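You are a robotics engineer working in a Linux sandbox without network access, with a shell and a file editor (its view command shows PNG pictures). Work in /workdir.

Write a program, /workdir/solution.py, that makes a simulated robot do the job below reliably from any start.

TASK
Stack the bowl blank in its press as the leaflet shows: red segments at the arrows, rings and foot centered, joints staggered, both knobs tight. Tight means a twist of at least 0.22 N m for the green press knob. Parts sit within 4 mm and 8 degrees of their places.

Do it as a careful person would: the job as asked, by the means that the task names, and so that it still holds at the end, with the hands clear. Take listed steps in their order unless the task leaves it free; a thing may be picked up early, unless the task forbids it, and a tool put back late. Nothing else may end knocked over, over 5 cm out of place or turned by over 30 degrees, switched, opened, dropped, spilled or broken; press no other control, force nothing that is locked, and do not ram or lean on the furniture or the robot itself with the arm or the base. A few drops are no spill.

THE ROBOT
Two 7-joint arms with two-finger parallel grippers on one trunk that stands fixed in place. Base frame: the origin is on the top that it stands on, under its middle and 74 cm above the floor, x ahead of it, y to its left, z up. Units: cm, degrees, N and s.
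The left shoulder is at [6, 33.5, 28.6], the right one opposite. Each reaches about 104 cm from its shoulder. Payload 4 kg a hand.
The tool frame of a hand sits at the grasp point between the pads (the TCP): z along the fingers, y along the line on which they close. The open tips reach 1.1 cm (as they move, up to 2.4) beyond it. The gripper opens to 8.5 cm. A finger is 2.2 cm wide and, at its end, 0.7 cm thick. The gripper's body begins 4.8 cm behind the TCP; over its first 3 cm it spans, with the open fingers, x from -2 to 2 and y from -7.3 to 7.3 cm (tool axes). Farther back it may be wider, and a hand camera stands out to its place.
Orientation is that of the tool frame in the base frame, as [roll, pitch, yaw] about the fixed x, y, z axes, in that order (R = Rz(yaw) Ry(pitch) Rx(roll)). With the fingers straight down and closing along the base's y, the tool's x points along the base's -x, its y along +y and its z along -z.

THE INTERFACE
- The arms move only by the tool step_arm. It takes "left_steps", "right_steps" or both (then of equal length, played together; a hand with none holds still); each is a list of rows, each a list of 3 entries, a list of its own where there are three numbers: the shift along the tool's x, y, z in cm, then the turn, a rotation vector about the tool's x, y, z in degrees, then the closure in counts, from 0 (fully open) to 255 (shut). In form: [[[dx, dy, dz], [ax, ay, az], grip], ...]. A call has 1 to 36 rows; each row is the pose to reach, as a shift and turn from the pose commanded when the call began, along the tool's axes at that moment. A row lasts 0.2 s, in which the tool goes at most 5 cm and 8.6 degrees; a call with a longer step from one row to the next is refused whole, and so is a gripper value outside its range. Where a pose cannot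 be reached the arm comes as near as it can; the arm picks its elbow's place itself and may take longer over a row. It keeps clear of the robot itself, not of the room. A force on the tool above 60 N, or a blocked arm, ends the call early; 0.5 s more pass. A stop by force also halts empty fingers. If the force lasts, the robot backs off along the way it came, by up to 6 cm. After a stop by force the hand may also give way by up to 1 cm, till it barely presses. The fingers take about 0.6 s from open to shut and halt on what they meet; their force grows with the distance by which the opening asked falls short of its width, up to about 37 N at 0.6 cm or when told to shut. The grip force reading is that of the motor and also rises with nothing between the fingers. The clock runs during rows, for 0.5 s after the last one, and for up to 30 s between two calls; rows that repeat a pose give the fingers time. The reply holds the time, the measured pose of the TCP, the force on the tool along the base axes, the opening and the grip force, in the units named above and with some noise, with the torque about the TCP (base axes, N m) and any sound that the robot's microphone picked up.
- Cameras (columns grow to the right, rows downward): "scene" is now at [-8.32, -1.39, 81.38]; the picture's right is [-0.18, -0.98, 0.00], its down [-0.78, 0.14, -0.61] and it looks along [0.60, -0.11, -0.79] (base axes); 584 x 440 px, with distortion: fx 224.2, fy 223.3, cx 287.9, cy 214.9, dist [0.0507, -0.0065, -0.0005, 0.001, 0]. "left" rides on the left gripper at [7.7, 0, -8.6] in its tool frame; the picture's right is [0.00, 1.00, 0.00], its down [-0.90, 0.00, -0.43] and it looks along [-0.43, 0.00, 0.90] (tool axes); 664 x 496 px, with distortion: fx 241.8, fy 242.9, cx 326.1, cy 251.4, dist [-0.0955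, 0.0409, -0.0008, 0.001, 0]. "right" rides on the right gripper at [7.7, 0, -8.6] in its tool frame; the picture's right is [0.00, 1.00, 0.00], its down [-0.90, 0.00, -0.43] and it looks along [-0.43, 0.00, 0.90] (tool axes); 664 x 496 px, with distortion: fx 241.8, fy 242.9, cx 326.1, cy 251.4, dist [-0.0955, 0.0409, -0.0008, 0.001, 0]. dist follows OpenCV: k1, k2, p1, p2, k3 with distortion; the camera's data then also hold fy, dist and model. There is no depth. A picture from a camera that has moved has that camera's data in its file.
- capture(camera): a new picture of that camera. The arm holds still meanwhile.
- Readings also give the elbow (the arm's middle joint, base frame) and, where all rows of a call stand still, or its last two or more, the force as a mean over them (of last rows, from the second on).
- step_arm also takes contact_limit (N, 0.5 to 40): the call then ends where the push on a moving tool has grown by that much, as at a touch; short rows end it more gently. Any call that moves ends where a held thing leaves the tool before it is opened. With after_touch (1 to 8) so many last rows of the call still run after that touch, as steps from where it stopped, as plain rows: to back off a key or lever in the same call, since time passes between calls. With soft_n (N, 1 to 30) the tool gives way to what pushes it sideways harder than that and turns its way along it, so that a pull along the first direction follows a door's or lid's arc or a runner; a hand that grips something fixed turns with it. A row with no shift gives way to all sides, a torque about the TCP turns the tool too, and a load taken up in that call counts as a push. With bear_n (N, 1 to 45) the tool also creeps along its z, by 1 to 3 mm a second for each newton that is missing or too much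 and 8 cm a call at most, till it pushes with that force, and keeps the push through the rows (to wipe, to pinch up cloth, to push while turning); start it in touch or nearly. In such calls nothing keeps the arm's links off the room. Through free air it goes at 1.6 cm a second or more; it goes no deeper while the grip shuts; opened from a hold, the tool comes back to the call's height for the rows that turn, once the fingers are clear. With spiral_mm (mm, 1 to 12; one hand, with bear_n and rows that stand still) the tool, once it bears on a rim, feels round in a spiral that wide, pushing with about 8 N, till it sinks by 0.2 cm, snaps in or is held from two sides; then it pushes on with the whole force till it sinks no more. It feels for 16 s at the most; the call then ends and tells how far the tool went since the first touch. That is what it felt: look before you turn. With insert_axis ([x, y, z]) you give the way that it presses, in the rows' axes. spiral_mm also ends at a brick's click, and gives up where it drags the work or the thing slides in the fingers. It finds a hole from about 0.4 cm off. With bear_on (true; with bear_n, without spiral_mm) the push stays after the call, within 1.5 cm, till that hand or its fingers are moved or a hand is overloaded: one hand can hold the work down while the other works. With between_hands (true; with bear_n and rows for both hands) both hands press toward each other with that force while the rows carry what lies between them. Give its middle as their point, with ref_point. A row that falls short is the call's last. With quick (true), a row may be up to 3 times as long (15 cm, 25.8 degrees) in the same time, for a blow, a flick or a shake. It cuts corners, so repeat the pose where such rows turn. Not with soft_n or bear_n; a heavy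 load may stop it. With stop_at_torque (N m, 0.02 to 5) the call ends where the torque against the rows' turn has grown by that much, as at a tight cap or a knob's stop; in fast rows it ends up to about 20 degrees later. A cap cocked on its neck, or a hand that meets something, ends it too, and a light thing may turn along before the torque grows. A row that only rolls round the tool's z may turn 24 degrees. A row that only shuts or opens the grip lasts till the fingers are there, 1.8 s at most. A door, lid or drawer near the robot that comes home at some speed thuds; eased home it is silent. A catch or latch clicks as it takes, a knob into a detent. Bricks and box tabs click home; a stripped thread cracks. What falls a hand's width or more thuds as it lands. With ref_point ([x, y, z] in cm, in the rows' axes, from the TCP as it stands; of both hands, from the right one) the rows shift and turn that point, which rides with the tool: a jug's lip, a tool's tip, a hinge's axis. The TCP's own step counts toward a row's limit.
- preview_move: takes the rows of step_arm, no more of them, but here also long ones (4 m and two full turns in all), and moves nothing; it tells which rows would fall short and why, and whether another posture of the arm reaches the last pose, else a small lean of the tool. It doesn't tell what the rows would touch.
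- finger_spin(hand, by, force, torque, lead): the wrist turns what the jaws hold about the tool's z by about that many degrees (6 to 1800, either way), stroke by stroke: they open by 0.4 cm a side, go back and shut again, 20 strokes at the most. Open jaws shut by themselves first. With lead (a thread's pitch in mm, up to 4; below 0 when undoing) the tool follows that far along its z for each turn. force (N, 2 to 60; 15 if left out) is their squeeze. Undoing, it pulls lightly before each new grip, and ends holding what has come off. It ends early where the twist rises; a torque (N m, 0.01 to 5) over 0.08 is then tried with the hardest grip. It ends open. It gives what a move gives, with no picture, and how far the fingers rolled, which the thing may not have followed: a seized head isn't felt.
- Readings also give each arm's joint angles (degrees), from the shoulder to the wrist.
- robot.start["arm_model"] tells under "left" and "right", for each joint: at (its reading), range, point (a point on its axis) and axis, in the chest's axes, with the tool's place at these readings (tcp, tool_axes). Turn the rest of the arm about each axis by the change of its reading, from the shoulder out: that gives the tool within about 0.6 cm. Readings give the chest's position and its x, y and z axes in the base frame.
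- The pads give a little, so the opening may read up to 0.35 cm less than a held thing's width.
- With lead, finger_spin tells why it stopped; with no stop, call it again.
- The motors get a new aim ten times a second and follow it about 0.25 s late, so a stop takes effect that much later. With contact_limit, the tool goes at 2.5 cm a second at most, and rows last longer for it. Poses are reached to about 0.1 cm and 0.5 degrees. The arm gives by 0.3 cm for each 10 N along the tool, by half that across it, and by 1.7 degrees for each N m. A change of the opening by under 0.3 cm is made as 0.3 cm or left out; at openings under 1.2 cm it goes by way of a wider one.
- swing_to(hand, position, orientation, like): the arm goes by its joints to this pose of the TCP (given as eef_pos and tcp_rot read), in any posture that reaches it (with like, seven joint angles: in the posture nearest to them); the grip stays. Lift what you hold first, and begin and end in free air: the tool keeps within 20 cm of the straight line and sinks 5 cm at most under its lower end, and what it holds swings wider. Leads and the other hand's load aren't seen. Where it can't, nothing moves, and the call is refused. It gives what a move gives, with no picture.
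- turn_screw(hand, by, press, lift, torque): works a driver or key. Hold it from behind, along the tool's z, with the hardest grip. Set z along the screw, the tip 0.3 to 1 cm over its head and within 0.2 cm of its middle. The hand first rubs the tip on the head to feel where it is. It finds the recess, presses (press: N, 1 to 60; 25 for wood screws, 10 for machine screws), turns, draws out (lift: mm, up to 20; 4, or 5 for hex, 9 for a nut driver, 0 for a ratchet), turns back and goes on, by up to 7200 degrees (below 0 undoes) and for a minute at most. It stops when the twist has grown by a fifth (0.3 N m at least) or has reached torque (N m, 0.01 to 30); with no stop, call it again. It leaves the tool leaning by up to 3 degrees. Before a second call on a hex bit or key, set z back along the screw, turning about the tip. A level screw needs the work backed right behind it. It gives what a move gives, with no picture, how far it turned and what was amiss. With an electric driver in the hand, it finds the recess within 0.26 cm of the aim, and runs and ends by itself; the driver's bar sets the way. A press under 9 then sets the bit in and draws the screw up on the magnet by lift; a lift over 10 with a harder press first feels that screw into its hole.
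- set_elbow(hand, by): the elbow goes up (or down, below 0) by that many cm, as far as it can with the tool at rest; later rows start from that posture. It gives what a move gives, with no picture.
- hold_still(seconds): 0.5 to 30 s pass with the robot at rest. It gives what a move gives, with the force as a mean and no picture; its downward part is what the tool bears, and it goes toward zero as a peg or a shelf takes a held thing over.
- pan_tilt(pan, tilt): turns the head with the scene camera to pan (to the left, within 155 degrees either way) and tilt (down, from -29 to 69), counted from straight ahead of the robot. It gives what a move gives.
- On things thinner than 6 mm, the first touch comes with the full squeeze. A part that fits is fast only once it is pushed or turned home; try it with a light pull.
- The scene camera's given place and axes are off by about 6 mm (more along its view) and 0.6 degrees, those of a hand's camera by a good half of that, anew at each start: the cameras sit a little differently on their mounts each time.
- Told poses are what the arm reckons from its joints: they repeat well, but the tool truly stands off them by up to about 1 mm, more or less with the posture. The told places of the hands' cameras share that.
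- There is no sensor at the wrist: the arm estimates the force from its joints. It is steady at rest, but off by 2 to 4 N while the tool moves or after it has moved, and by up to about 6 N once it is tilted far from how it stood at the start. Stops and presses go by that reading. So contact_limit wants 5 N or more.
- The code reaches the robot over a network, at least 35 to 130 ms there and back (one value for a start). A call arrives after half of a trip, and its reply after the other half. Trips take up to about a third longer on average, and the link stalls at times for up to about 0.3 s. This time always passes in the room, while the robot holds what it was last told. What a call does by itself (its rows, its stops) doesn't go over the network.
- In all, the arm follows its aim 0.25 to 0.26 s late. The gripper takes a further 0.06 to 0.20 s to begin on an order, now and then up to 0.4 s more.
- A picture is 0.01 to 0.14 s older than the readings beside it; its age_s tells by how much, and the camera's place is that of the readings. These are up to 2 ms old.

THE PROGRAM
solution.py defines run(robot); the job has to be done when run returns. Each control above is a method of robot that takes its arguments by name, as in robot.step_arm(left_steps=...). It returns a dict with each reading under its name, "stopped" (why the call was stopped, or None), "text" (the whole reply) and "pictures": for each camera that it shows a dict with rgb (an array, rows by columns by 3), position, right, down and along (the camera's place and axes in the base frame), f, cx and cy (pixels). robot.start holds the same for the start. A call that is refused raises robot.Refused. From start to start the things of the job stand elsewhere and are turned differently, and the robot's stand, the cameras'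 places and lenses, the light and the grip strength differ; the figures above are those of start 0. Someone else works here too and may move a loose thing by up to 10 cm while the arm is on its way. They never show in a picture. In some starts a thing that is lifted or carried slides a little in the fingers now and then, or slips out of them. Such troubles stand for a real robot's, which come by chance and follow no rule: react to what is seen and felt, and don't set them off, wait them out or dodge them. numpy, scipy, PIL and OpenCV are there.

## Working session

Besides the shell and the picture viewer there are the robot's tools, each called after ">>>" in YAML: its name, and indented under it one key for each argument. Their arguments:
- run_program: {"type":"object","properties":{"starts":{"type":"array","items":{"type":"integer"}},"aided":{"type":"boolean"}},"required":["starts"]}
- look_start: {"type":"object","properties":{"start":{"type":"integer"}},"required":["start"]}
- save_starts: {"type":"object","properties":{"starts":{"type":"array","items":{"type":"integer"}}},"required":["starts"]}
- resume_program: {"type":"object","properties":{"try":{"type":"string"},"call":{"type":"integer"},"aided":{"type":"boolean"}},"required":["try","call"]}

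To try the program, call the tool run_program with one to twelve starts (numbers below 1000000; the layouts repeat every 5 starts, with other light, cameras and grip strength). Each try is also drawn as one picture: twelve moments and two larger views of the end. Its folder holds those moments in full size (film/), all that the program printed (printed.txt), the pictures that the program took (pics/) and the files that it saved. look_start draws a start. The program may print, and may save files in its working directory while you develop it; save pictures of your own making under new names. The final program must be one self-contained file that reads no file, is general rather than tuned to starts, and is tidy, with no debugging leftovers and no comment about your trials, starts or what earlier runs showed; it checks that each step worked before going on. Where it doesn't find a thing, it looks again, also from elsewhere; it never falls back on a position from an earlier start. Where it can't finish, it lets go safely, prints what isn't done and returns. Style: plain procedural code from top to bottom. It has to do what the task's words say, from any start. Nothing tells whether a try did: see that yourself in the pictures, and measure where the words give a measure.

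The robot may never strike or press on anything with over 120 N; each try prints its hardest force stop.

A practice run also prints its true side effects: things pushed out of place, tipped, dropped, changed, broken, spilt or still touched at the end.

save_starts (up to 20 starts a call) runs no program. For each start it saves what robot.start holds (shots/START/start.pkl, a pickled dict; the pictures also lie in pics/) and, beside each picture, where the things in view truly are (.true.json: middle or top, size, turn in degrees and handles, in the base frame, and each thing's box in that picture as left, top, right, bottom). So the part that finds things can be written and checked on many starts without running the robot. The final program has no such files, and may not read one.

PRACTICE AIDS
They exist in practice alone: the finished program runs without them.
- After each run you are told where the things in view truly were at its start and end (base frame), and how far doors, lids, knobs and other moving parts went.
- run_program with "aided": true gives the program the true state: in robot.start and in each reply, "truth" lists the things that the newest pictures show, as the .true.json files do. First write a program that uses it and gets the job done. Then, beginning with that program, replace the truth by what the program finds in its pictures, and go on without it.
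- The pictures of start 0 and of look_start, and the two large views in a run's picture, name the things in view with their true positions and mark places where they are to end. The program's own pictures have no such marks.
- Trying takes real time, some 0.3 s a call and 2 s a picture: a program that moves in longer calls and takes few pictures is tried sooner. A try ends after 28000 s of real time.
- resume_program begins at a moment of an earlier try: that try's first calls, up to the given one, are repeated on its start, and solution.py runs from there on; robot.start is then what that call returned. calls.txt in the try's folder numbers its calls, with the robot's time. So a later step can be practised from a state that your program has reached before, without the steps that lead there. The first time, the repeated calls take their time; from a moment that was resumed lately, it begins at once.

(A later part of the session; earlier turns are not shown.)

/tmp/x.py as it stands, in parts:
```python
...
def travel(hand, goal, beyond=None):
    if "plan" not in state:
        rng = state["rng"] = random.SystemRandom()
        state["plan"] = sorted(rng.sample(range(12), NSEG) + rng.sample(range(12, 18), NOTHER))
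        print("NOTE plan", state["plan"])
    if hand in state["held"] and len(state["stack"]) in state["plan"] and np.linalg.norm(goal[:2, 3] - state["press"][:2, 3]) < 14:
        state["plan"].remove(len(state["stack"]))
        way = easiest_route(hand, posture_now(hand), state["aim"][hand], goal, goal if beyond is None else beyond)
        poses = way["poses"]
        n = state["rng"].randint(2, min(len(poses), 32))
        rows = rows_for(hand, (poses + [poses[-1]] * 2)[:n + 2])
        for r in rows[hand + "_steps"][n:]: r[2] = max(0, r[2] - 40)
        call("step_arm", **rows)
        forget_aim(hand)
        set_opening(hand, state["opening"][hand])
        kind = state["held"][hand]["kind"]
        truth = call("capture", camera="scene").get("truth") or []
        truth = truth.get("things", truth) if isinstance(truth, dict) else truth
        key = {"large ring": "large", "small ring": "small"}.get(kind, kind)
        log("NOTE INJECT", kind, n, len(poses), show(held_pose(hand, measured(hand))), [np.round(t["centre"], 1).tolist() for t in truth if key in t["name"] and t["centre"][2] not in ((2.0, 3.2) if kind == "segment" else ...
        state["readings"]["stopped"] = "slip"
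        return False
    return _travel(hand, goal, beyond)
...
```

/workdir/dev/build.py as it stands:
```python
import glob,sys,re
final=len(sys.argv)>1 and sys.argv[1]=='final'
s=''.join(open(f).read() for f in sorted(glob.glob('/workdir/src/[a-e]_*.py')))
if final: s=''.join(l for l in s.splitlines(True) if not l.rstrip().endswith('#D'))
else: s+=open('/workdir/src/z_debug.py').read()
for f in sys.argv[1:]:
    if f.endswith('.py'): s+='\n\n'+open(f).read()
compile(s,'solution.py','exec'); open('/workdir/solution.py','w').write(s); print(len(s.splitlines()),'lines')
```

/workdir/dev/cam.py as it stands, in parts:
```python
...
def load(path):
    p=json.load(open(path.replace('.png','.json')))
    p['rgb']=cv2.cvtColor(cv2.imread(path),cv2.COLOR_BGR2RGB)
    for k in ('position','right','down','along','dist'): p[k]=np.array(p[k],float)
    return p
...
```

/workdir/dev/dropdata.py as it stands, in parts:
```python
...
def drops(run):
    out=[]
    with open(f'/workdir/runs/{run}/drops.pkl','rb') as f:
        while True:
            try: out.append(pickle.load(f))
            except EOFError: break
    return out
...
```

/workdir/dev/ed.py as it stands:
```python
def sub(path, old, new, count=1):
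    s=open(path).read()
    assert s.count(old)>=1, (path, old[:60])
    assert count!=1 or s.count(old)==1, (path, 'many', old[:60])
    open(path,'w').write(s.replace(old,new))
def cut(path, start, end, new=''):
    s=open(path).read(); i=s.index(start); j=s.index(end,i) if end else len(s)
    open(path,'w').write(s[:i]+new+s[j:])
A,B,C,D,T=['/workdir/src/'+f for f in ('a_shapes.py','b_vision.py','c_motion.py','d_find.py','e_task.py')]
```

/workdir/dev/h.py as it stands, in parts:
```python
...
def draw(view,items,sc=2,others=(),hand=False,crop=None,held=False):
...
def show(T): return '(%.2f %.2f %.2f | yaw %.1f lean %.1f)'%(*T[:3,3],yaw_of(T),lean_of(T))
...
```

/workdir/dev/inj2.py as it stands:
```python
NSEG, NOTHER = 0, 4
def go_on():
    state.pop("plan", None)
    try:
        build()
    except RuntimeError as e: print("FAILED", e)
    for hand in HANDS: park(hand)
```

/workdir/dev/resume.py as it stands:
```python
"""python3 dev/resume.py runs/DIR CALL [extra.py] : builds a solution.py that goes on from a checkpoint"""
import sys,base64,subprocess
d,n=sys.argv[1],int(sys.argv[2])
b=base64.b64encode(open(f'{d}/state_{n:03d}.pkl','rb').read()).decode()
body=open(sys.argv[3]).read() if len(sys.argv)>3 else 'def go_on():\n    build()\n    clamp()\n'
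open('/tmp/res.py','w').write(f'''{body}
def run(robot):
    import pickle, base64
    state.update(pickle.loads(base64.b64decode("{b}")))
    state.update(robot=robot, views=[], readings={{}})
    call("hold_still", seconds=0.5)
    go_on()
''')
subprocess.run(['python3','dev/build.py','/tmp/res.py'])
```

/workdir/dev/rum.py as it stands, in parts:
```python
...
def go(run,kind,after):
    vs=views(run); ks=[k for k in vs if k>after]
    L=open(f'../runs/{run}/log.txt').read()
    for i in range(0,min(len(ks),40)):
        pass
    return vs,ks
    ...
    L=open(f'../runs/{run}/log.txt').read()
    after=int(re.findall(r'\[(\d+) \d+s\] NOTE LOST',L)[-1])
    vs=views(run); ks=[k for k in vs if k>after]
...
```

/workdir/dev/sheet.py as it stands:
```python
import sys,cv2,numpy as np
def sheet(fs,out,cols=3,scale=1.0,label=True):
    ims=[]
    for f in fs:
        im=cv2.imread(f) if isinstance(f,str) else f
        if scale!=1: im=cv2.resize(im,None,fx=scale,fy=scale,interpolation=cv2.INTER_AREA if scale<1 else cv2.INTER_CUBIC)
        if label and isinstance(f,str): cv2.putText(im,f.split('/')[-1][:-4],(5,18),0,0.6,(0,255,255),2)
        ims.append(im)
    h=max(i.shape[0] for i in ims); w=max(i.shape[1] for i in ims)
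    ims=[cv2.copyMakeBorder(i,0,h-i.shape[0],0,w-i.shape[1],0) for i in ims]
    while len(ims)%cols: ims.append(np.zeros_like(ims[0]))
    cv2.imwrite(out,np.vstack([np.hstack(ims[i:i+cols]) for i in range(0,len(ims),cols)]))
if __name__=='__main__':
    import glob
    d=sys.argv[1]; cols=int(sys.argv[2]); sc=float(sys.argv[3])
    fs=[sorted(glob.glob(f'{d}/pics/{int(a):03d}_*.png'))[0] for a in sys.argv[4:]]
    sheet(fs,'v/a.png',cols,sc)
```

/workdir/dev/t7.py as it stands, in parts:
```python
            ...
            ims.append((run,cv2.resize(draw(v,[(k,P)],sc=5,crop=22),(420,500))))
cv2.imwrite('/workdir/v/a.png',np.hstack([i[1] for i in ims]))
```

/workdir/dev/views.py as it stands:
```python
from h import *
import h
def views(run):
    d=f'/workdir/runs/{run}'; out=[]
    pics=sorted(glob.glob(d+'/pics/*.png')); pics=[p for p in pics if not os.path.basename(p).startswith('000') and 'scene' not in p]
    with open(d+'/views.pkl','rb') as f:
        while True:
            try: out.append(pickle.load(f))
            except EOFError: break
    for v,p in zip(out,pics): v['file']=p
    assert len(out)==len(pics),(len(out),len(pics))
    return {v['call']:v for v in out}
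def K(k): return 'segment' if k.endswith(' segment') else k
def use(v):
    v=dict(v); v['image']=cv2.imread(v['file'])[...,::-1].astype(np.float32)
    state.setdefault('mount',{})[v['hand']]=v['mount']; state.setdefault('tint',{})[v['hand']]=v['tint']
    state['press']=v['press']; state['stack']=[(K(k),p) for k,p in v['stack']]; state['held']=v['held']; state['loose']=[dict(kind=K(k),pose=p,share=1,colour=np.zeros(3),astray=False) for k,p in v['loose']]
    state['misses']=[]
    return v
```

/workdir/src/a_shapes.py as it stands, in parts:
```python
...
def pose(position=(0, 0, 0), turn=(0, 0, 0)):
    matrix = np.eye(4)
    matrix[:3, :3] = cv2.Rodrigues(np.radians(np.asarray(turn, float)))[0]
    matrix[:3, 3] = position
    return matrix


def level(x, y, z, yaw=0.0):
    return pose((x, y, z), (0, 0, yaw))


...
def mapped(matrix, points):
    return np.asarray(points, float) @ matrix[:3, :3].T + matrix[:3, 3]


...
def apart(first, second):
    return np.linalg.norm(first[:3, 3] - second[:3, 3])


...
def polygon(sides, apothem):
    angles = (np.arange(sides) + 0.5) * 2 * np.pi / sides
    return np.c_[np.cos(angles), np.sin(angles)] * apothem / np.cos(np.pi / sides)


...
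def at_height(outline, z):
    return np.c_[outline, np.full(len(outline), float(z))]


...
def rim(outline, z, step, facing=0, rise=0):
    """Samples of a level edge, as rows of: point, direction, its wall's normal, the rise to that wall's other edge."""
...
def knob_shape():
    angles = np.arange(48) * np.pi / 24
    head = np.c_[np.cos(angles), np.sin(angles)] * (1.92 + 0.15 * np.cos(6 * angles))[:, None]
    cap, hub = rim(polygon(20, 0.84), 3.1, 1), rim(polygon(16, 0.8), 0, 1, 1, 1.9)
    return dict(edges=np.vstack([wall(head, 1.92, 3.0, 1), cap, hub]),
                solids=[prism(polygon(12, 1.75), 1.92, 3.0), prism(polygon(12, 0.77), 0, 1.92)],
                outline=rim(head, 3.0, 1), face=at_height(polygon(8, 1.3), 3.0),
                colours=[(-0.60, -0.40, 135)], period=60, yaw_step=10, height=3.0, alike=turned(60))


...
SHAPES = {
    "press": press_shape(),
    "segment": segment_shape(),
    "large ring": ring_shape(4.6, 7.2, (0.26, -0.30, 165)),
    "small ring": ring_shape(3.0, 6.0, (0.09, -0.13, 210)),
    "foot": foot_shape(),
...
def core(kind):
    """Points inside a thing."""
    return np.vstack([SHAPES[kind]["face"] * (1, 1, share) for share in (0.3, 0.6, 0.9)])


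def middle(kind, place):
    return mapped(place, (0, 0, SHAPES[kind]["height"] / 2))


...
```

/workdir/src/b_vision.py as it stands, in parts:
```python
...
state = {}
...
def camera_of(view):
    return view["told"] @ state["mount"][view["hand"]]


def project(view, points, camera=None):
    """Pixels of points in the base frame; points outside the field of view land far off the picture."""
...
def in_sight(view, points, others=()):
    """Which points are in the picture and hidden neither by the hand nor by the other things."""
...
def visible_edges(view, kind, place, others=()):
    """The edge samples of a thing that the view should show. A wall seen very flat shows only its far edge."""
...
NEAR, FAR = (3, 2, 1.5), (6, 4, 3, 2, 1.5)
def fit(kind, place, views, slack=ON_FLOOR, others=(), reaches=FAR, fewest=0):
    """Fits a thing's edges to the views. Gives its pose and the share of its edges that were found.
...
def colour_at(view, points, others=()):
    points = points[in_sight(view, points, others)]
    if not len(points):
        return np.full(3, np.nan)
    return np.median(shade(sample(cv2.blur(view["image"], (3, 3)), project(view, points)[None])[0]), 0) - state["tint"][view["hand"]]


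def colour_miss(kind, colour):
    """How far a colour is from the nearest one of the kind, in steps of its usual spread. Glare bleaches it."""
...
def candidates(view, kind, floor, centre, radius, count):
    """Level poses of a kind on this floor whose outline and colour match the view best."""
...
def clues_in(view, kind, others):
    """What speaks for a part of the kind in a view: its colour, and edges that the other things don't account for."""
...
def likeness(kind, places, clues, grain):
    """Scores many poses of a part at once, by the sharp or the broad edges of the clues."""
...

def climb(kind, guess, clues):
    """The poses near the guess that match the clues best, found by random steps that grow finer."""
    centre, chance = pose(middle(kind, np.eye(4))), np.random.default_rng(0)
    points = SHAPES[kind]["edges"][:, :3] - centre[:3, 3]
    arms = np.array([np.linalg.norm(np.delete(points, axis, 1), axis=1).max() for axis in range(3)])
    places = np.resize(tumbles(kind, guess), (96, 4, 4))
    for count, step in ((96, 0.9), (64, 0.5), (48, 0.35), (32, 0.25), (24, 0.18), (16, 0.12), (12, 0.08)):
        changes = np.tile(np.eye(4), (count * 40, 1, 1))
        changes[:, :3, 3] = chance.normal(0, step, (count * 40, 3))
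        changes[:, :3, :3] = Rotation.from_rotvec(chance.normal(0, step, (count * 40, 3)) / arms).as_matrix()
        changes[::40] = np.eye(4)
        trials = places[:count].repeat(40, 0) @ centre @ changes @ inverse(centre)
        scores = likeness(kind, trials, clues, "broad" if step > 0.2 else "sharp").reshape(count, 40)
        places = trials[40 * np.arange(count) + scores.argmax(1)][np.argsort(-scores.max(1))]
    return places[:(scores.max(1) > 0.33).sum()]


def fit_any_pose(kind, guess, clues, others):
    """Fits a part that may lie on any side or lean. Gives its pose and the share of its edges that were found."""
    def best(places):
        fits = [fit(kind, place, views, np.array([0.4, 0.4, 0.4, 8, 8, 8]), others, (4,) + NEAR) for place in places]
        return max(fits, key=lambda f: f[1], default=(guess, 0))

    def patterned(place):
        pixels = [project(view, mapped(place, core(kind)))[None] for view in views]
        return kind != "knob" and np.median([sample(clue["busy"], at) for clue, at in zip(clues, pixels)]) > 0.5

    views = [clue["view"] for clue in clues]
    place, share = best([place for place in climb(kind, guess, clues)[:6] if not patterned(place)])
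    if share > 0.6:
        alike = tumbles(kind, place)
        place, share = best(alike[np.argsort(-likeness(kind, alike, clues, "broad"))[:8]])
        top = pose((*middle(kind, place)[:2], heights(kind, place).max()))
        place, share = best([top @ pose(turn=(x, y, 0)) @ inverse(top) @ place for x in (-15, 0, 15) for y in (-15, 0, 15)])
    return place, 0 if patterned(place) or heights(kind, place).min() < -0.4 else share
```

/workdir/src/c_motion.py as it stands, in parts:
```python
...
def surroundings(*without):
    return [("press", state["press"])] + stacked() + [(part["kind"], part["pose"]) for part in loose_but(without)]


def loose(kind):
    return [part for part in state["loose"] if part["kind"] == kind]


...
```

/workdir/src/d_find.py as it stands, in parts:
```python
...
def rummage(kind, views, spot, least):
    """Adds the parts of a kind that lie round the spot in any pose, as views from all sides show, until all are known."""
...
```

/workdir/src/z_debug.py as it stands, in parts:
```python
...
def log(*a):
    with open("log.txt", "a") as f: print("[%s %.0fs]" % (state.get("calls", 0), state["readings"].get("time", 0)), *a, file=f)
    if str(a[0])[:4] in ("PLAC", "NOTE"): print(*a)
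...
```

>>> resume_program:
  try: "023_start24"
  call: 282
  aided: true

```text
start 24: the program ran to its end; ended at 667 s after 51 calls; force stops 0; side effects: none; picture: runs/027_start24/film.png
truly, at the start (base frame, cm): bowl press middle [42.7, 3.6, 7.1], turned 43.0 degrees; red segment middle [23.1, -25.6, 2.0], turned 135.0 degrees; pale segment middle [23.0, -35.0, 2.0], turned -42.0 degrees; dark segment middle [18.4, -20.9, 2.0], turned 139.0 degrees; pale segment middle [37.2, -20.8, 2.0], turned 138.0 degrees; red segment middle [27.9, -11.4, 2.0], turned 136.0 degrees; pale segment middle [27.8, -20.9, 2.0], turned -47.0 degrees; dark segment middle [27.7, -30.3, 2.0], turned 131.0 degrees; pale segment middle [13.7, -25.7, 2.0], turned -49.0 degrees; red segment middle [32.5, -25.5, 2.0], turned -47.0 degrees; pale segment middle [23.1, -16.2, 2.0], turned -44.0 degrees; dark segment middle [32.5, -16.1, 2.0], turned 138.0 degrees; pale segment middle [18.3, -30.3, 2.0], turned -41.0 degrees; large glued ring middle [66.8, 14.3, 1.8], turned 45.0 degrees; small glued ring middle [55.4, 25.7, 1.8], turned 55.0 degrees; bowl foot middle [20.2, -6.7, 2.3], turned 45.0 degrees
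truly, at the end (base frame, cm): bowl press middle [42.7, 3.6, 7.1], turned 43.0 degrees; red segment middle [36.4, 2.1, 3.2], turned -167.0 degrees; dark segment middle [49.2, 5.0, 3.2], turned 13.0 degrees; pale segment middle [37.9, -0.9, 3.2], turned -138.0 degrees; red segment middle [44.6, 9.8, 3.2], turned 73.0 degrees; pale segment middle [36.5, 5.6, 3.2], turned 162.0 degrees; dark segment middle [38.3, 8.4, 3.2], turned 132.0 degrees; pale segment middle [41.3, 10.0, 3.2], turned 102.0 degrees; red segment middle [47.3, -1.3, 3.2], turned -47.0 degrees; pale segment middle [44.3, -2.8, 3.2], turned -77.0 degrees; dark segment middle [40.8, -2.8, 3.2], turned -107.0 degrees; pale segment middle [49.0, 1.6, 3.2], turned -17.0 degrees; large glued ring middle [42.7, 3.5, 5.2], turned -3.0 degrees; small glued ring middle [55.4, 25.7, 1.8], turned 55.0 degrees; bowl foot middle [20.2, -6.7, 2.3], turned 45.0 degrees; press bar middle [71.6, 29.4, 2.0], turned 135.0 degrees
NOTE plan [12, 15, 16, 17]
NOTE INJECT large ring 2 19 (66.89 14.30 11.03 | yaw 164.9 lean 0.1) [[66.5, 14.4, 1.8]]
NOTE LOST large ring (61.15 15.68 13.78 | yaw 74.9 lean 170.1)
NOTE review [1 1 1 4 4 4 3 5 2 2 4 4]
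FAILED System entropy source does not have state.
```

```bash
cd /workdir; sed -i 's/rng = state\["rng"\] = random.SystemRandom()/rng = random.SystemRandom()/; s/state\["rng"\].randint(2, min/random.SystemRandom().randint(4, min/' dev/inject.py; cat dev/inject.py dev/inj2.py > /tmp/x.py;  python3 dev/resume.py runs/023_start24 282 /tmp/x.py
```

```text
1896 lines
```

>>> resume_program:
  try: "023_start24"
  call: 282
  aided: true

```text
start 24: the program ran to its end; ended at 1667 s after 561 calls; force stops 0; side effects: none; picture: runs/028_start24/film.png
truly, at the start (base frame, cm): bowl press middle [42.7, 3.6, 7.1], turned 43.0 degrees; red segment middle [23.1, -25.6, 2.0], turned 135.0 degrees; pale segment middle [23.0, -35.0, 2.0], turned -42.0 degrees; dark segment middle [18.4, -20.9, 2.0], turned 139.0 degrees; pale segment middle [37.2, -20.8, 2.0], turned 138.0 degrees; red segment middle [27.9, -11.4, 2.0], turned 136.0 degrees; pale segment middle [27.8, -20.9, 2.0], turned -47.0 degrees; dark segment middle [27.7, -30.3, 2.0], turned 131.0 degrees; pale segment middle [13.7, -25.7, 2.0], turned -49.0 degrees; red segment middle [32.5, -25.5, 2.0], turned -47.0 degrees; pale segment middle [23.1, -16.2, 2.0], turned -44.0 degrees; dark segment middle [32.5, -16.1, 2.0], turned 138.0 degrees; pale segment middle [18.3, -30.3, 2.0], turned -41.0 degrees; large glued ring middle [66.8, 14.3, 1.8], turned 45.0 degrees; small glued ring middle [55.4, 25.7, 1.8], turned 55.0 degrees; bowl foot middle [20.2, -6.7, 2.3], turned 45.0 degrees
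truly, at the end (base frame, cm): bowl press middle [42.7, 3.6, 7.1], turned 43.0 degrees; red segment middle [36.4, 2.1, 3.2], turned -167.0 degrees; dark segment middle [49.2, 5.0, 3.2], turned 13.0 degrees; pale segment middle [37.9, -0.9, 3.2], turned -138.0 degrees; pale segment middle [36.5, 5.6, 3.2], turned 162.0 degrees; dark segment middle [38.3, 8.4, 3.2], turned 132.0 degrees; red segment middle [47.3, -1.3, 3.2], turned -47.0 degrees; pale segment middle [44.3, -2.8, 3.2], turned -77.0 degrees; dark segment middle [40.9, -2.8, 3.2], turned -107.0 degrees; pale segment middle [49.0, 1.6, 3.2], turned -17.0 degrees; large glued ring middle [42.8, 3.6, 5.2], turned 28.0 degrees; small glued ring middle [42.8, 3.6, 7.0], turned 13.0 degrees; bowl foot middle [42.7, 3.6, 9.3], turned -145.0 degrees; press bar middle [42.7, 3.5, 11.8], turned -138.0 degrees; green press knob middle [25.4, 3.7, 2.5], turned -1.0 degrees; green press knob middle [13.3, -13.6, 2.5], turned 45.0 degrees
NOTE plan [13, 14, 15, 16]
NOTE INJECT small ring 4 18 (55.98 26.94 6.65 | yaw 162.6 lean 0.1) [[55.7, 26.7, 1.8]]
NOTE LOST small ring (51.64 28.12 9.38 | yaw 72.6 lean 169.9)
NOTE review [6]
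NOTE INJECT foot 21 21 (42.80 3.54 11.88 | yaw -77.3 lean 0.1) [[42.7, 3.5, 9.3]]
NOTE LOST foot (42.77 3.71 15.65 | yaw -77.3 lean 170.0)
NOTE rummaged foot (42.76 3.56 8.05 | yaw 12.9 lean 0.2) [42.77  3.56  9.45] 0.98 True
NOTE move aside foot (42.76 3.56 8.05 | yaw 12.9 lean 0.2) 3 [(0, 0, -1)] True
NOTE set down foot (66.93 14.26 0.90 | yaw 14.8 lean 0.0)
NOTE review [6 6]
NOTE slid foot 0.74 [-0.02  0.01 -0.32] [0.04 1.63 0.01]
NOTE slid foot 0.99 [-0.12  0.01 -0.32] [0.04 3.66 0.01]
NOTE INJECT bar 23 29 (42.88 3.60 17.63 | yaw -114.1 lean 0.1) []
NOTE LOST bar (42.98 3.84 20.39 | yaw -114.1 lean 155.1)
NOTE rummaged bar (43.14 3.53 10.83 | yaw 76.7 lean 0.4) [43.13  3.53 11.93] 0.93 True
NOTE move aside bar (43.14 3.53 10.83 | yaw 76.7 lean 0.4) 1 [(0, 0, -1)] True
NOTE set down bar (71.65 29.36 0.90 | yaw 14.8 lean 0.0)
NOTE review [6 6 6]
NOTE INJECT knob 10 22 (25.19 -6.89 16.41 | yaw 42.6 lean 0.1) []
NOTE LOST knob (25.19 -6.89 19.21 | yaw 42.6 lean 179.9)
NOTE no route left
NOTE swing left [-10.9  21.3   7.5  74.   -2.8  84.7   3.1] 
NOTE travel short right cost 10.5 right hand out of reach, approached as far as the arm can: row 12 (row 12: the arm would meet the robot's body; short by 0.0 cm and 8.0 degrees)
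NOTE swing right [-12.1  21.    5.6  74.3  -2.1  84.9   2.7] 
NOTE no route left
NOTE swing left [-12.1  21.4   5.6  73.8  -2.   84.9   2.3] 
FAILED a knob was not found
NOTE swing right [-11.6  20.8   6.1  74.5  -2.   84.7   2.6]
```

>>> resume_program:
  try: "023_start24"
  call: 282
  aided: true

```text
start 24: the program ran to its end; ended at 1655 s after 637 calls; force stops 0; side effects: none; picture: runs/029_start24/film.png
truly, at the start (base frame, cm): bowl press middle [42.7, 3.6, 7.1], turned 43.0 degrees; red segment middle [23.1, -25.6, 2.0], turned 135.0 degrees; pale segment middle [23.0, -35.0, 2.0], turned -42.0 degrees; dark segment middle [18.4, -20.9, 2.0], turned 139.0 degrees; pale segment middle [37.2, -20.8, 2.0], turned 138.0 degrees; red segment middle [27.9, -11.4, 2.0], turned 136.0 degrees; pale segment middle [27.8, -20.9, 2.0], turned -47.0 degrees; dark segment middle [27.7, -30.3, 2.0], turned 131.0 degrees; pale segment middle [13.7, -25.7, 2.0], turned -49.0 degrees; red segment middle [32.5, -25.5, 2.0], turned -47.0 degrees; pale segment middle [23.1, -16.2, 2.0], turned -44.0 degrees; dark segment middle [32.5, -16.1, 2.0], turned 138.0 degrees; pale segment middle [18.3, -30.3, 2.0], turned -41.0 degrees; large glued ring middle [66.8, 14.3, 1.8], turned 45.0 degrees; small glued ring middle [55.4, 25.7, 1.8], turned 55.0 degrees; bowl foot middle [20.2, -6.7, 2.3], turned 45.0 degrees
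truly, at the end (base frame, cm): bowl press middle [42.5, 3.6, 7.1], turned 43.0 degrees; red segment middle [36.2, 2.2, 3.2], turned -167.0 degrees; dark segment middle [49.0, 5.0, 3.2], turned 13.0 degrees; pale segment middle [37.7, -0.9, 3.2], turned -138.0 degrees; pale segment middle [36.3, 5.6, 3.2], turned 162.0 degrees; dark segment middle [38.1, 8.4, 3.2], turned 132.0 degrees; red segment middle [47.1, -1.2, 3.2], turned -47.0 degrees; pale segment middle [44.1, -2.7, 3.2], turned -77.0 degrees; dark segment middle [40.7, -2.7, 3.2], turned -107.0 degrees; pale segment middle [48.8, 1.7, 3.2], turned -17.0 degrees; large glued ring middle [42.6, 3.6, 5.2], turned -3.0 degrees; small glued ring middle [42.5, 3.6, 7.0], turned 13.0 degrees; bowl foot middle [42.5, 3.6, 9.3], turned 2.0 degrees; press bar middle [42.5, 3.6, 11.8], turned 43.0 degrees; green press knob middle [51.0, 11.4, 14.4], turned -38.0 degrees; green press knob middle [34.1, -4.2, 14.4], turned 59.0 degrees
NOTE plan [12, 13, 15, 16]
NOTE INJECT large ring 16 18 (42.82 3.46 8.32 | yaw 147.6 lean 0.2) [[42.7, 3.9, 5.2]]
NOTE LOST large ring (37.74 6.48 11.06 | yaw 57.6 lean 169.9)
NOTE rummaged large ring (42.69 3.93 4.41 | yaw 28.3 lean 0.1) [42.69  3.93  5.31] 0.95 True
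NOTE move aside large ring (42.69 3.93 4.41 | yaw 28.3 lean 0.1) 1 [(0, 0, -1)] True
NOTE set down large ring (66.93 14.26 0.90 | yaw 134.8 lean 0.0)
NOTE review [1 1 1 4 4 2 3 5 3 2 4 4]
NOTE INJECT small ring 12 22 (44.64 8.53 17.60 | yaw -49.1 lean 0.3) [[44.1, 7.0, 7.0]]
NOTE LOST small ring (47.72 5.25 20.34 | yaw -139.1 lean 169.7)
NOTE rummaged small ring (44.12 7.03 6.28 | yaw 18.8 lean 0.2) [44.11  7.03  7.18] 0.89 True
NOTE move aside small ring (44.12 7.03 6.28 | yaw 18.8 lean 0.2) 2 [(0, 0, -1)] True
NOTE set down small ring (55.42 25.79 0.90 | yaw -64.9 lean 0.0)
NOTE travel short left cost 0.4 stopped in row 15 (left hand): the held thing left the tool; the commanded pose is now the measured one
NOTE LOST small ring (57.39 21.74 8.17 | yaw 25.1 lean 179.9)
NOTE review [6]
NOTE slid small ring 0.99 [-0.03 -0.08 -0.06] [-0.21  3.88 -0.23]
NOTE slid foot 0.93 [-0.27  0.   -0.22] [0.05 1.58 0.01]
NOTE INJECT bar 13 36 (50.88 12.10 18.58 | yaw -45.0 lean 25.1) []
NOTE LOST bar (51.54 11.44 21.19 | yaw -45.0 lean 179.9)
NOTE review [6 6 6]
NOTE INJECT knob 11 22 (25.13 -6.92 16.36 | yaw 42.8 lean 0.3) []
NOTE LOST knob (25.12 -6.93 19.16 | yaw 42.8 lean 179.7)
NOTE rummaged knob (25.18 -7.21 0.97 | yaw 102.9 lean 7.7) [25.29 -7.04  2.46] 0.89 True
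NOTE move aside knob (25.18 -7.21 0.97 | yaw 102.9 lean 7.7) 19 [(0, 0, -1)] True
NOTE set down knob (27.80 -11.51 0.90 | yaw 15.5 lean 0.0)
NOTE review [5 2 4 6]
NOTE slid knob 0.97 [ 0.16  0.   -0.22] [-0.16  2.83  0.05]
NOTE put failed knob (0, 0)
NOTE put failed knob (-0.1, 0)
NOTE put failed knob (0, 0)
```

```bash
cd /workdir; grep -E "any pose|LOST knob|found knob|checks knob|other floor" runs/028_start24/log.txt | tail -12 | cut -c1-200; cd dev; python3 - <<'E'
from views import *
import re
run='028_start24'
L=open(f'../runs/{run}/log.txt').read()
after=int(re.findall(r'\[(\d+) \d+s\] NOTE LOST',L)[-1])
vs=views(run); ks=[k for k in vs if k>after]
ims=[]
for k in ks:
    v=use(vs[k]); p=np.array([[25.4,3.7,2.5]])
    if in_sight(v,p,surroundings())[0] and apart(camera_of(v),pose(p[0]))<36:
        u=project(v,p)[0].astype(int); im=cv2.copyMakeBorder(cv2.imread(v['file']),60,60,60,60,0)[u[1]:u[1]+120,u[0]:u[0]+120]
        im=cv2.resize(im,None,fx=2,fy=2,interpolation=cv2.INTER_CUBIC); cv2.putText(im,str(k),(3,15),0,.5,(0,255,255)); ims.append(im)
print(len(ims)); sheet(ims[:12],'/workdir/v/a.png',6)
E
```

```text
[392 746s] found knob (13.36 -13.55 0.90 | yaw 45.1 lean 0.0) 0.90 [-0.67 -0.47  5.05]
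[432 799s]    any pose foot (42.76 3.56 8.05 | yaw 12.9 lean 0.2) [42.77  3.56  9.45] 0.98 6 False
[497 930s]    other floor knob (7.70 -19.17 1.02 | yaw 45.4 lean 0.1) 0.78
[497 930s]    other floor knob (7.70 -19.16 1.00 | yaw 45.3 lean 0.1) 0.81
[507 951s]    checks knob (7.82 -19.08 0.90 | yaw 44.7 lean 0.0) [0.95 0.99 0.99 0.96] [-0.69 -0.48  5.03]
[507 951s]    checks knob (13.30 -13.58 0.90 | yaw 44.8 lean 0.0) [0.96 0.99 0.71] [-0.67 -0.47  5.05]
[507 951s] found knob (7.82 -19.08 0.90 | yaw 44.7 lean 0.0) 0.97 [-0.69 -0.48  5.03]
[507 951s] found knob (13.30 -13.58 0.90 | yaw 44.8 lean 0.0) 0.88 [-0.67 -0.47  5.05]
[548 1020s]    any pose bar (43.14 3.53 10.83 | yaw 76.7 lean 0.4) [43.13  3.53 11.93] 0.93 5 False
[605 1167s] NOTE LOST knob (25.19 -6.89 19.21 | yaw 42.6 lean 179.9)
[612 1176s]    checks knob (13.29 -13.58 0.90 | yaw 45.6 lean 0.0) [0.96 0.92] [-0.71 -0.49  5.05]
[612 1176s] found knob (13.29 -13.58 0.90 | yaw 45.6 lean 0.0) 0.94 [-0.71 -0.49  5.05]Traceback (most recent call last):
  File "<stdin>", line 6, in <module>
  File "/workdir/dev/views.py", line 11, in views
    assert len(out)==len(pics),(len(out),len(pics))
           ^^^^^^^^^^^^^^^^^^^
AssertionError: (174, 175)
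```

View /workdir/v/a.png

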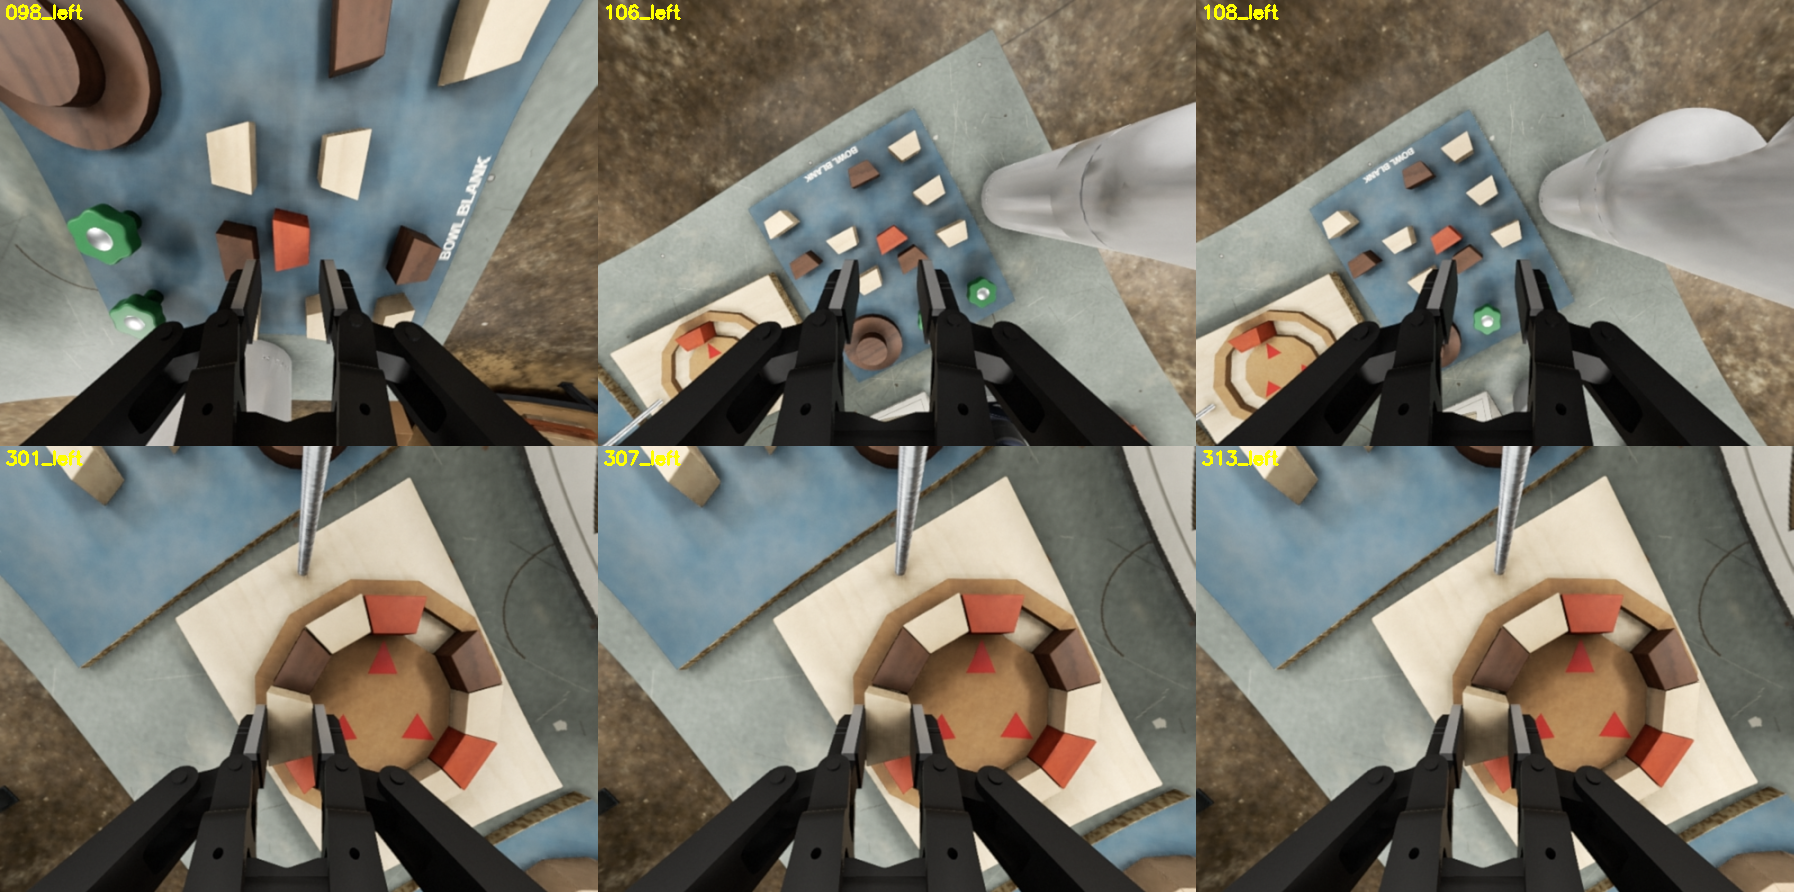

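```bash
cd /workdir/dev; ls ../runs/028_start24/pics | head -4; sed -i "s/^    for v,p in zip(out,pics): v\['file'\]=p/    pics=pics[len(pics)-len(out):]\n    for v,p in zip(out,pics): v['file']=p/" views.py; cat > spot.py <<'E'
from views import *
import re
run=sys.argv[1]; p=np.array([[float(x) for x in sys.argv[2:5]]]); R=int(sys.argv[5]) if len(sys.argv)>5 else 60
L=open(f'../runs/{run}/log.txt').read()
after=int(re.findall(r'\[(\d+) \d+s\] NOTE LOST',L)[-1])
vs=views(run); ks=[k for k in vs if k>after]
ims=[]
for k in ks:
    v=use(vs[k])
    if in_sight(v,p,surroundings())[0] and apart(camera_of(v),pose(p[0]))<36:
        u=project(v,p)[0].astype(int); im=cv2.copyMakeBorder(cv2.imread(v['file']),R,R,R,R,0)[u[1]:u[1]+2*R,u[0]:u[0]+2*R]
        im=cv2.resize(im,(240,240),interpolation=cv2.INTER_CUBIC); cv2.putText(im,str(k),(3,15),0,.5,(0,255,255)); ims.append(im)
print(len(ims)); sheet(ims[:10],'/workdir/v/a.png',5)
E
python3 spot.py 028_start24 25.4 3.7 2.5
```

```text
323_left.json
323_left.png
328_left.json
328_left.png
21
```

View /workdir/v/a.png

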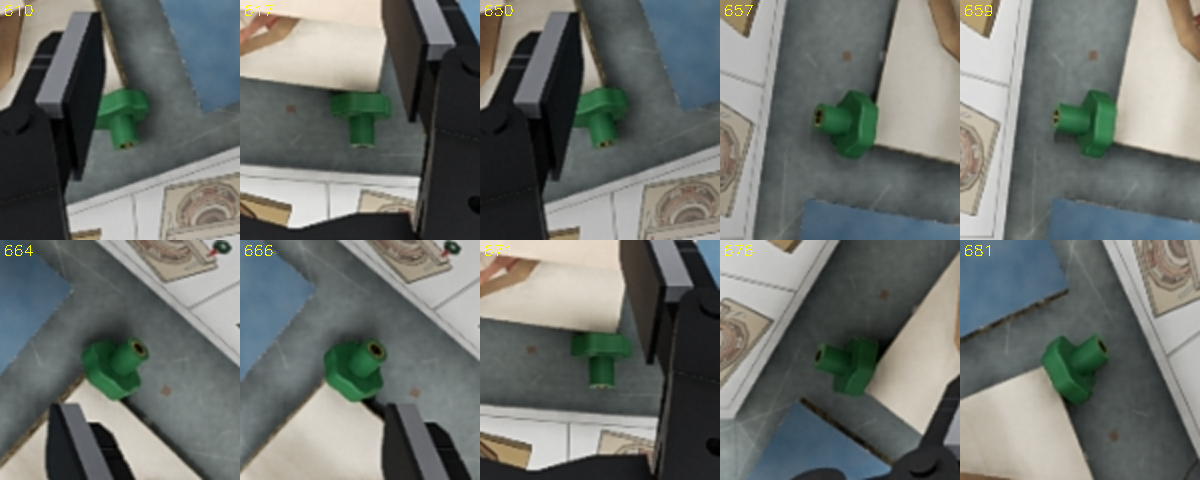

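```bash
cd /workdir/dev; cat > kn.py <<'E'
from views import *
import h; h.show=show
vs=views('028_start24')
V_=[use(vs[k]) for k in (650,652,657,659,664,666)]
p=np.array([25.4,3.7,2.5])
for v in V_:
    c=candidates(v,'knob',1.5,np.array([25.19,-6.89]),28,6); print(v['call'],[g[:2,3].round(1).tolist() for g in c], colour_at(v,p[None]), colour_miss('knob',colour_at(v,p[None])))
clues=[clues_in(v,'knob',surroundings()) for v in V_]
g=level(25.6,3.5,1.5)
useful=[c for c in clues if in_sight(c['view'],mapped(g,core('knob')),surroundings()).mean()>0.6]; print(len(useful))
cl=climb('knob',g,useful); print(len(cl),[(show(c),middle('knob',c)) for c in cl[:3]])
pl,s=fit_any_pose('knob',g,useful,surroundings()); print(show(pl),middle('knob',pl),s)
sheet([cv2.resize(draw(c['view'],[('knob',pl)],4,surroundings(),crop=15),(300,300)) for c in useful],'/workdir/v/a.png',6)
E
python3 kn.py
```

```text
650 [[13.5, -13.5], [25.6, 2.3]] [-0.74 -0.51  4.53] 2.143777915922189
652 [[13.6, -13.6]] [nan nan nan] nan
657 [[25.8, 2.7], [13.5, -13.6]] [-0.75 -0.52  4.59] 2.0868831451533683
659 [[26.1, 2.6]] [-0.65 -0.47  4.72] 1.0364974718909217
664 [[13.5, -13.5], [25.5, 2.6]] [-0.85 -0.58  4.53] 3.143671046077917
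666 [[13.5, -13.3], [25.6, 3.0], [13.3, -11.8]] [-0.85 -0.57  4.7 ] 2.977737641768544
5
0 []
(25.60 3.50 1.50 | yaw 0.0 lean 0.0) [25.6  3.5  3. ] 0
```

```bash
cd /workdir/dev; cat >> kn.py <<'E'
import inspect
src=open('/workdir/src/b_vision.py').read(); src=src[src.index('def climb'):src.index('def fit_any_pose')].replace('return places[:(scores.max(1) > 0.33).sum()]','return places,np.sort(scores.max(1))[::-1]')
exec(src,h.__dict__)
for g in (level(25.6,2.5,1.5),level(25.6,3.5,1.)):
    cl,sc=h.climb('knob',g,useful); print(sc[:6])
    for c in cl[:4]:
        pl,s=fit('knob',c,[c['view'] for c in useful],np.array([0.4,0.4,0.4,8,8,8]),surroundings(),(4,)+NEAR); print(show(pl),middle('knob',pl),s)
sheet([cv2.resize(draw(c['view'],[('knob',pl)],4,surroundings(),crop=15),(300,300)) for c in useful],'/workdir/v/a.png',6)
E
python3 kn.py | tail -10
```

```text
[0.31 0.31 0.31 0.3  0.3  0.29]
(25.57 3.22 0.49 | yaw -7.5 lean 7.5) [25.5   3.04  1.98] 0.4880239520958084
(25.32 2.52 4.30 | yaw 52.2 lean 159.5) [25.58  2.97  2.9 ] 0.4830188679245283
(25.54 2.57 4.60 | yaw -130.5 lean 167.4) [25.56  2.9   3.14] 0.49230769230769234
(25.58 3.26 0.47 | yaw -3.4 lean 5.9) [25.56  3.11  1.96] 0.4259818731117825
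[0.31 0.3  0.3  0.29 0.29 0.29]
(25.72 2.75 4.73 | yaw -130.4 lean 171.0) [25.63  2.97  3.25] 0.4725274725274725
(25.78 3.34 0.60 | yaw -4.2 lean 9.0) [25.64  3.14  2.08] 0.4311377245508982
(25.65 3.25 0.52 | yaw -6.8 lean 8.8) [25.54  3.05  2.  ] 0.5
(26.04 3.42 0.73 | yaw -4.9 lean 14.5) [25.78  3.16  2.18] 0.44047619047619047
```

View /workdir/v/a.png

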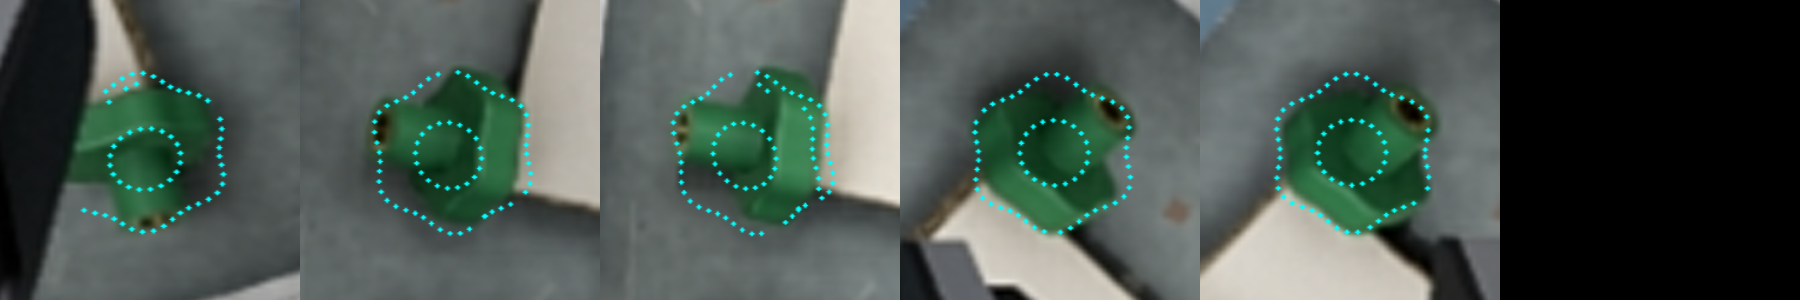

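```bash
cd /workdir; PYTHONPATH=dev python3 - <<'E'
from ed import *
sub(A,'''                outline=rim(head, 3.0, 1), face=at_height(polygon(8, 1.3), 3.0),
''','''                outline=rim(head, 3.0, 1), face=at_height(polygon(8, 1.3), 3.0),
                core=np.vstack([at_height(polygon(16, 1.5), 2.45), at_height(polygon(4, 0.4), 0.4), at_height(polygon(4, 0.4), 1.1)]),
''')
sub(A,'''    """Points inside a thing."""
    return np.vstack([SHAPES[kind]["face"] * (1, 1, share) for share in (0.3, 0.6, 0.9)])
''','''    """Points inside a thing."""
    return SHAPES[kind].get("core", np.vstack([SHAPES[kind]["face"] * (1, 1, share) for share in (0.3, 0.6, 0.9)]))
''')
E
cd dev; cat dropdata.py | head -30; cat > kn2.py <<'E'
from views import *
import h,re; h.show=show
cases=[('028_start24',(650,652,657,659,664,666)),('024_start1',(664,666,671,673,676,678))]
L=open('../runs/029_start24/log.txt').read(); n=int(re.search(r'\[(\d+) \d+s\] NOTE rummaged knob',L)[1]); cases.append(('029_start24',[k for k in views('029_start24') if k<=n][-6:]))
for r in range(3):
    with open(f'../runs/022_start{r}/drops.pkl','rb') as f:
        while True:
            try: d=pickle.load(f)
            except EOFError: break
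            if d['kind']=='knob': cases.append((f'022_start{r}',[k for k in views(f'022_start{r}') if d['first']<k<=d['last']]))
ims=[]
for run,ks in cases:
    vs=views(run); V_=[use(vs[k]) for k in ks]; state['loose']=[p for p in state['loose'] if p['kind']!='knob']; state['stack']=[t for t in state['stack'] if t[0]!='knob']
    print(run,ks); h.log=lambda *a: print(*a) if 'any' in a[0] else None
    rummage('knob',V_,V_[0]['tool'][:3,3],0.79)
    for p in loose('knob'):
        v=max(V_,key=lambda v:len(visible_edges(v,'knob',p['pose'],surroundings(p))))
        ims.append(cv2.resize(draw(v,[('knob',p['pose'])],4,surroundings(p),crop=15),(200,200)))
sheet(ims,'/workdir/v/a.png',7)
E
python3 kn2.py
```

```text
from views import *
def drops(run):
    out=[]
    with open(f'/workdir/runs/{run}/drops.pkl','rb') as f:
        while True:
            try: out.append(pickle.load(f))
            except EOFError: break
    return out
def hviews(run):
    d=f'/workdir/runs/{run}'; out=[]
    pics=[p for p in sorted(glob.glob(d+'/pics/*.png')) if not os.path.basename(p).startswith('000') and 'scene' not in p]
    with open(d+'/views.pkl','rb') as f:
        while True:
            try: out.append(pickle.load(f))
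            except EOFError: break
    assert len(out)==len(pics)
    for v,p in zip(out,pics): v['file']=p
    return {v['call']:v for v in out}
if __name__=='__main__':
  for run in sys.argv[1:]:
    known=[]
    for k,d in enumerate(drops(run)):
        ts=[t for c,tr in d['seen'].items() if tr for t in tr if c>d['first']]
        old=[t for c,tr in d['seen'].items() if tr for t in tr if c<=d['first']]
        known+=old; new=[]
        for t in ts:
            if not any(t['name']==o['name'] and np.linalg.norm(np.subtract(t['centre'],o['centre']))<0.5 for o in known+new): new.append(t)
        known+=ts
        print(run[-1],k,d['kind'],d['where'][:2,3].round(),'->',' | '.join('%s %s tilt %s z %s'%(t['name'][:9],t['centre'],t['tilt'],t['foot_top_z']) for t in new))
028_start24 (650, 652, 657, 659, 664, 666)
   any pose knob (13.44 -13.73 1.13 | yaw -134.2 lean 3.8) [ 13.4  -13.64   2.62] 0.98 4 False
024_start1 (664, 666, 671, 673, 676, 678)
   any pose knob (32.28 -4.16 13.73 | yaw -78.1 lean 1.4) [32.25 -4.13 15.23] 0.86 6 False
   any pose knob (32.31 -4.15 13.70 | yaw -78.1 lean 2.4) [32.26 -4.12 15.2 ] 1.00 3 True
029_start24 [670, 672, 677, 679, 684, 686]
   any pose knob (25.79 -6.66 0.76 | yaw -137.1 lean 8.3) [25.59 -6.76  2.25] 0.84 6 False
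   any pose knob (13.38 -13.59 1.11 | yaw -74.3 lean 1.4) [ 13.34 -13.57   2.61] 0.94 4 False
022_start0 [341, 343, 346, 348, 352, 354]
   any pose knob (15.52 -11.45 3.01 | yaw -147.1 lean 87.1) [ 14.74 -10.17   3.08] 0.79 6 False
   any pose knob (7.58 -19.19 0.88 | yaw -75.8 lean 1.9) [  7.63 -19.19   2.38] 0.96 6 False
022_start0 [367, 369, 373, 375, 379, 381]
   any pose knob (45.22 8.68 2.84 | yaw 160.8 lean 53.2) [46.1   7.86  3.74] 0.98 5 False
   any pose knob (45.23 8.67 2.81 | yaw -101.7 lean 52.9) [46.11  7.86  3.71] 0.97 6 True
022_start1 [317, 319, 322, 324, 329, 331]
   any pose knob (37.39 7.47 4.59 | yaw -160.0 lean 88.2) [37.81  6.03  4.64] 0.78 4 False
   any pose knob (37.38 7.45 4.69 | yaw 20.2 lean 87.9) [37.79  6.01  4.75] 0.81 3 False
   any pose knob (37.43 7.50 4.60 | yaw 18.3 lean 89.1) [37.86  6.06  4.62] 0.83 4 True
   any pose knob (37.46 7.55 4.64 | yaw -164.5 lean 90.4) [37.87  6.1   4.63] 0.89 4 True
   any pose knob (7.54 -19.05 0.90 | yaw -74.7 lean 0.8) [  7.55 -19.03   2.4 ] 0.97 5 False
022_start1 [343, 345, 350, 352, 357, 359]
   any pose knob (37.36 7.41 4.67 | yaw -166.5 lean 87.8) [37.79  5.98  4.73] 0.84 6 False
   any pose knob (37.18 7.48 4.50 | yaw 18.0 lean 92.7) [37.63  6.05  4.42] 0.76 6 True
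   any pose knob (37.33 7.52 4.71 | yaw 16.9 lean 91.7) [37.77  6.08  4.66] 0.74 6 True
   any pose knob (37.28 7.51 4.68 | yaw -164.9 lean 91.2) [37.74  6.08  4.65] 0.73 6 True
022_start2 [319, 321, 325, 327, 331, 333]
   any pose knob (30.35 -6.28 3.73 | yaw -130.2 lean 162.7) [30.04 -6.6   2.3 ] 0.95 6 False
   any pose knob (29.34 -7.73 3.59 | yaw -12.6 lean 154.6) [29.64 -7.16  2.23] 0.71 6 True
   any pose knob (8.33 -20.10 0.92 | yaw 44.5 lean 3.5) [  8.36 -20.02   2.42] 0.96 5 False
022_start2 [346, 348, 351, 353, 357, 359]
   any pose knob (30.40 -6.25 3.55 | yaw 168.2 lean 163.1) [30.09 -6.56  2.12] 0.88 5 False
   any pose knob (30.41 -6.24 3.52 | yaw -11.7 lean 162.7) [30.08 -6.54  2.09] 0.93 6 True
```

```bash
cd /workdir/dev; cat > kn3.py <<'E'
from views import *
import h; h.show=show
vs=views('028_start24')
V_=[use(vs[k]) for k in (650,657,659,664,666)]
clues=[clues_in(v,'knob',surroundings()) for v in V_]
res=[]
for up in (10,20,30):
  for roll in range(0,60,15):
    g=pose((25.4,3.7,2.5),(0,0,133))@pose(turn=(0,-90-up,0))@level(0,0,-1.55,roll)
    pl,s=fit('knob',g,V_,np.array([0.4,0.4,0.4,8,8,8]),surroundings(),(4,)+NEAR); res.append((s,pl))
s,pl=max(res,key=lambda r:r[0]); print(sorted([round(r[0],2) for r in res]),show(pl),middle('knob',pl),likeness('knob',pl[None],clues,'broad'),likeness('knob',pl[None],clues,'sharp'))
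print([ (c['colours'][tuple(project(c['view'],mapped(pl,core('knob'))).round().astype(int).T[::-1])]).mean().round(2) for c in clues])
sheet([cv2.resize(draw(c['view'],[('knob',pl)],4,surroundings(),crop=15),(300,300)) for c in clues],'/workdir/v/a.png',6)
E
python3 kn3.py
```

```text
[np.float64(0.45), np.float64(0.49), np.float64(0.49), np.float64(0.51), np.float64(0.54), np.float64(0.59), np.float64(0.75), np.float64(0.84), np.float64(0.85), np.float64(0.85), np.float64(0.85), np.float64(0.87)] (24.48 4.48 3.58 | yaw -87.4 lean 127.4) [25.36  3.68  2.67] [0.35] [0.29]
[np.float64(0.71), np.float64(0.6), np.float64(0.79), np.float64(0.51), np.float64(0.53)]
```

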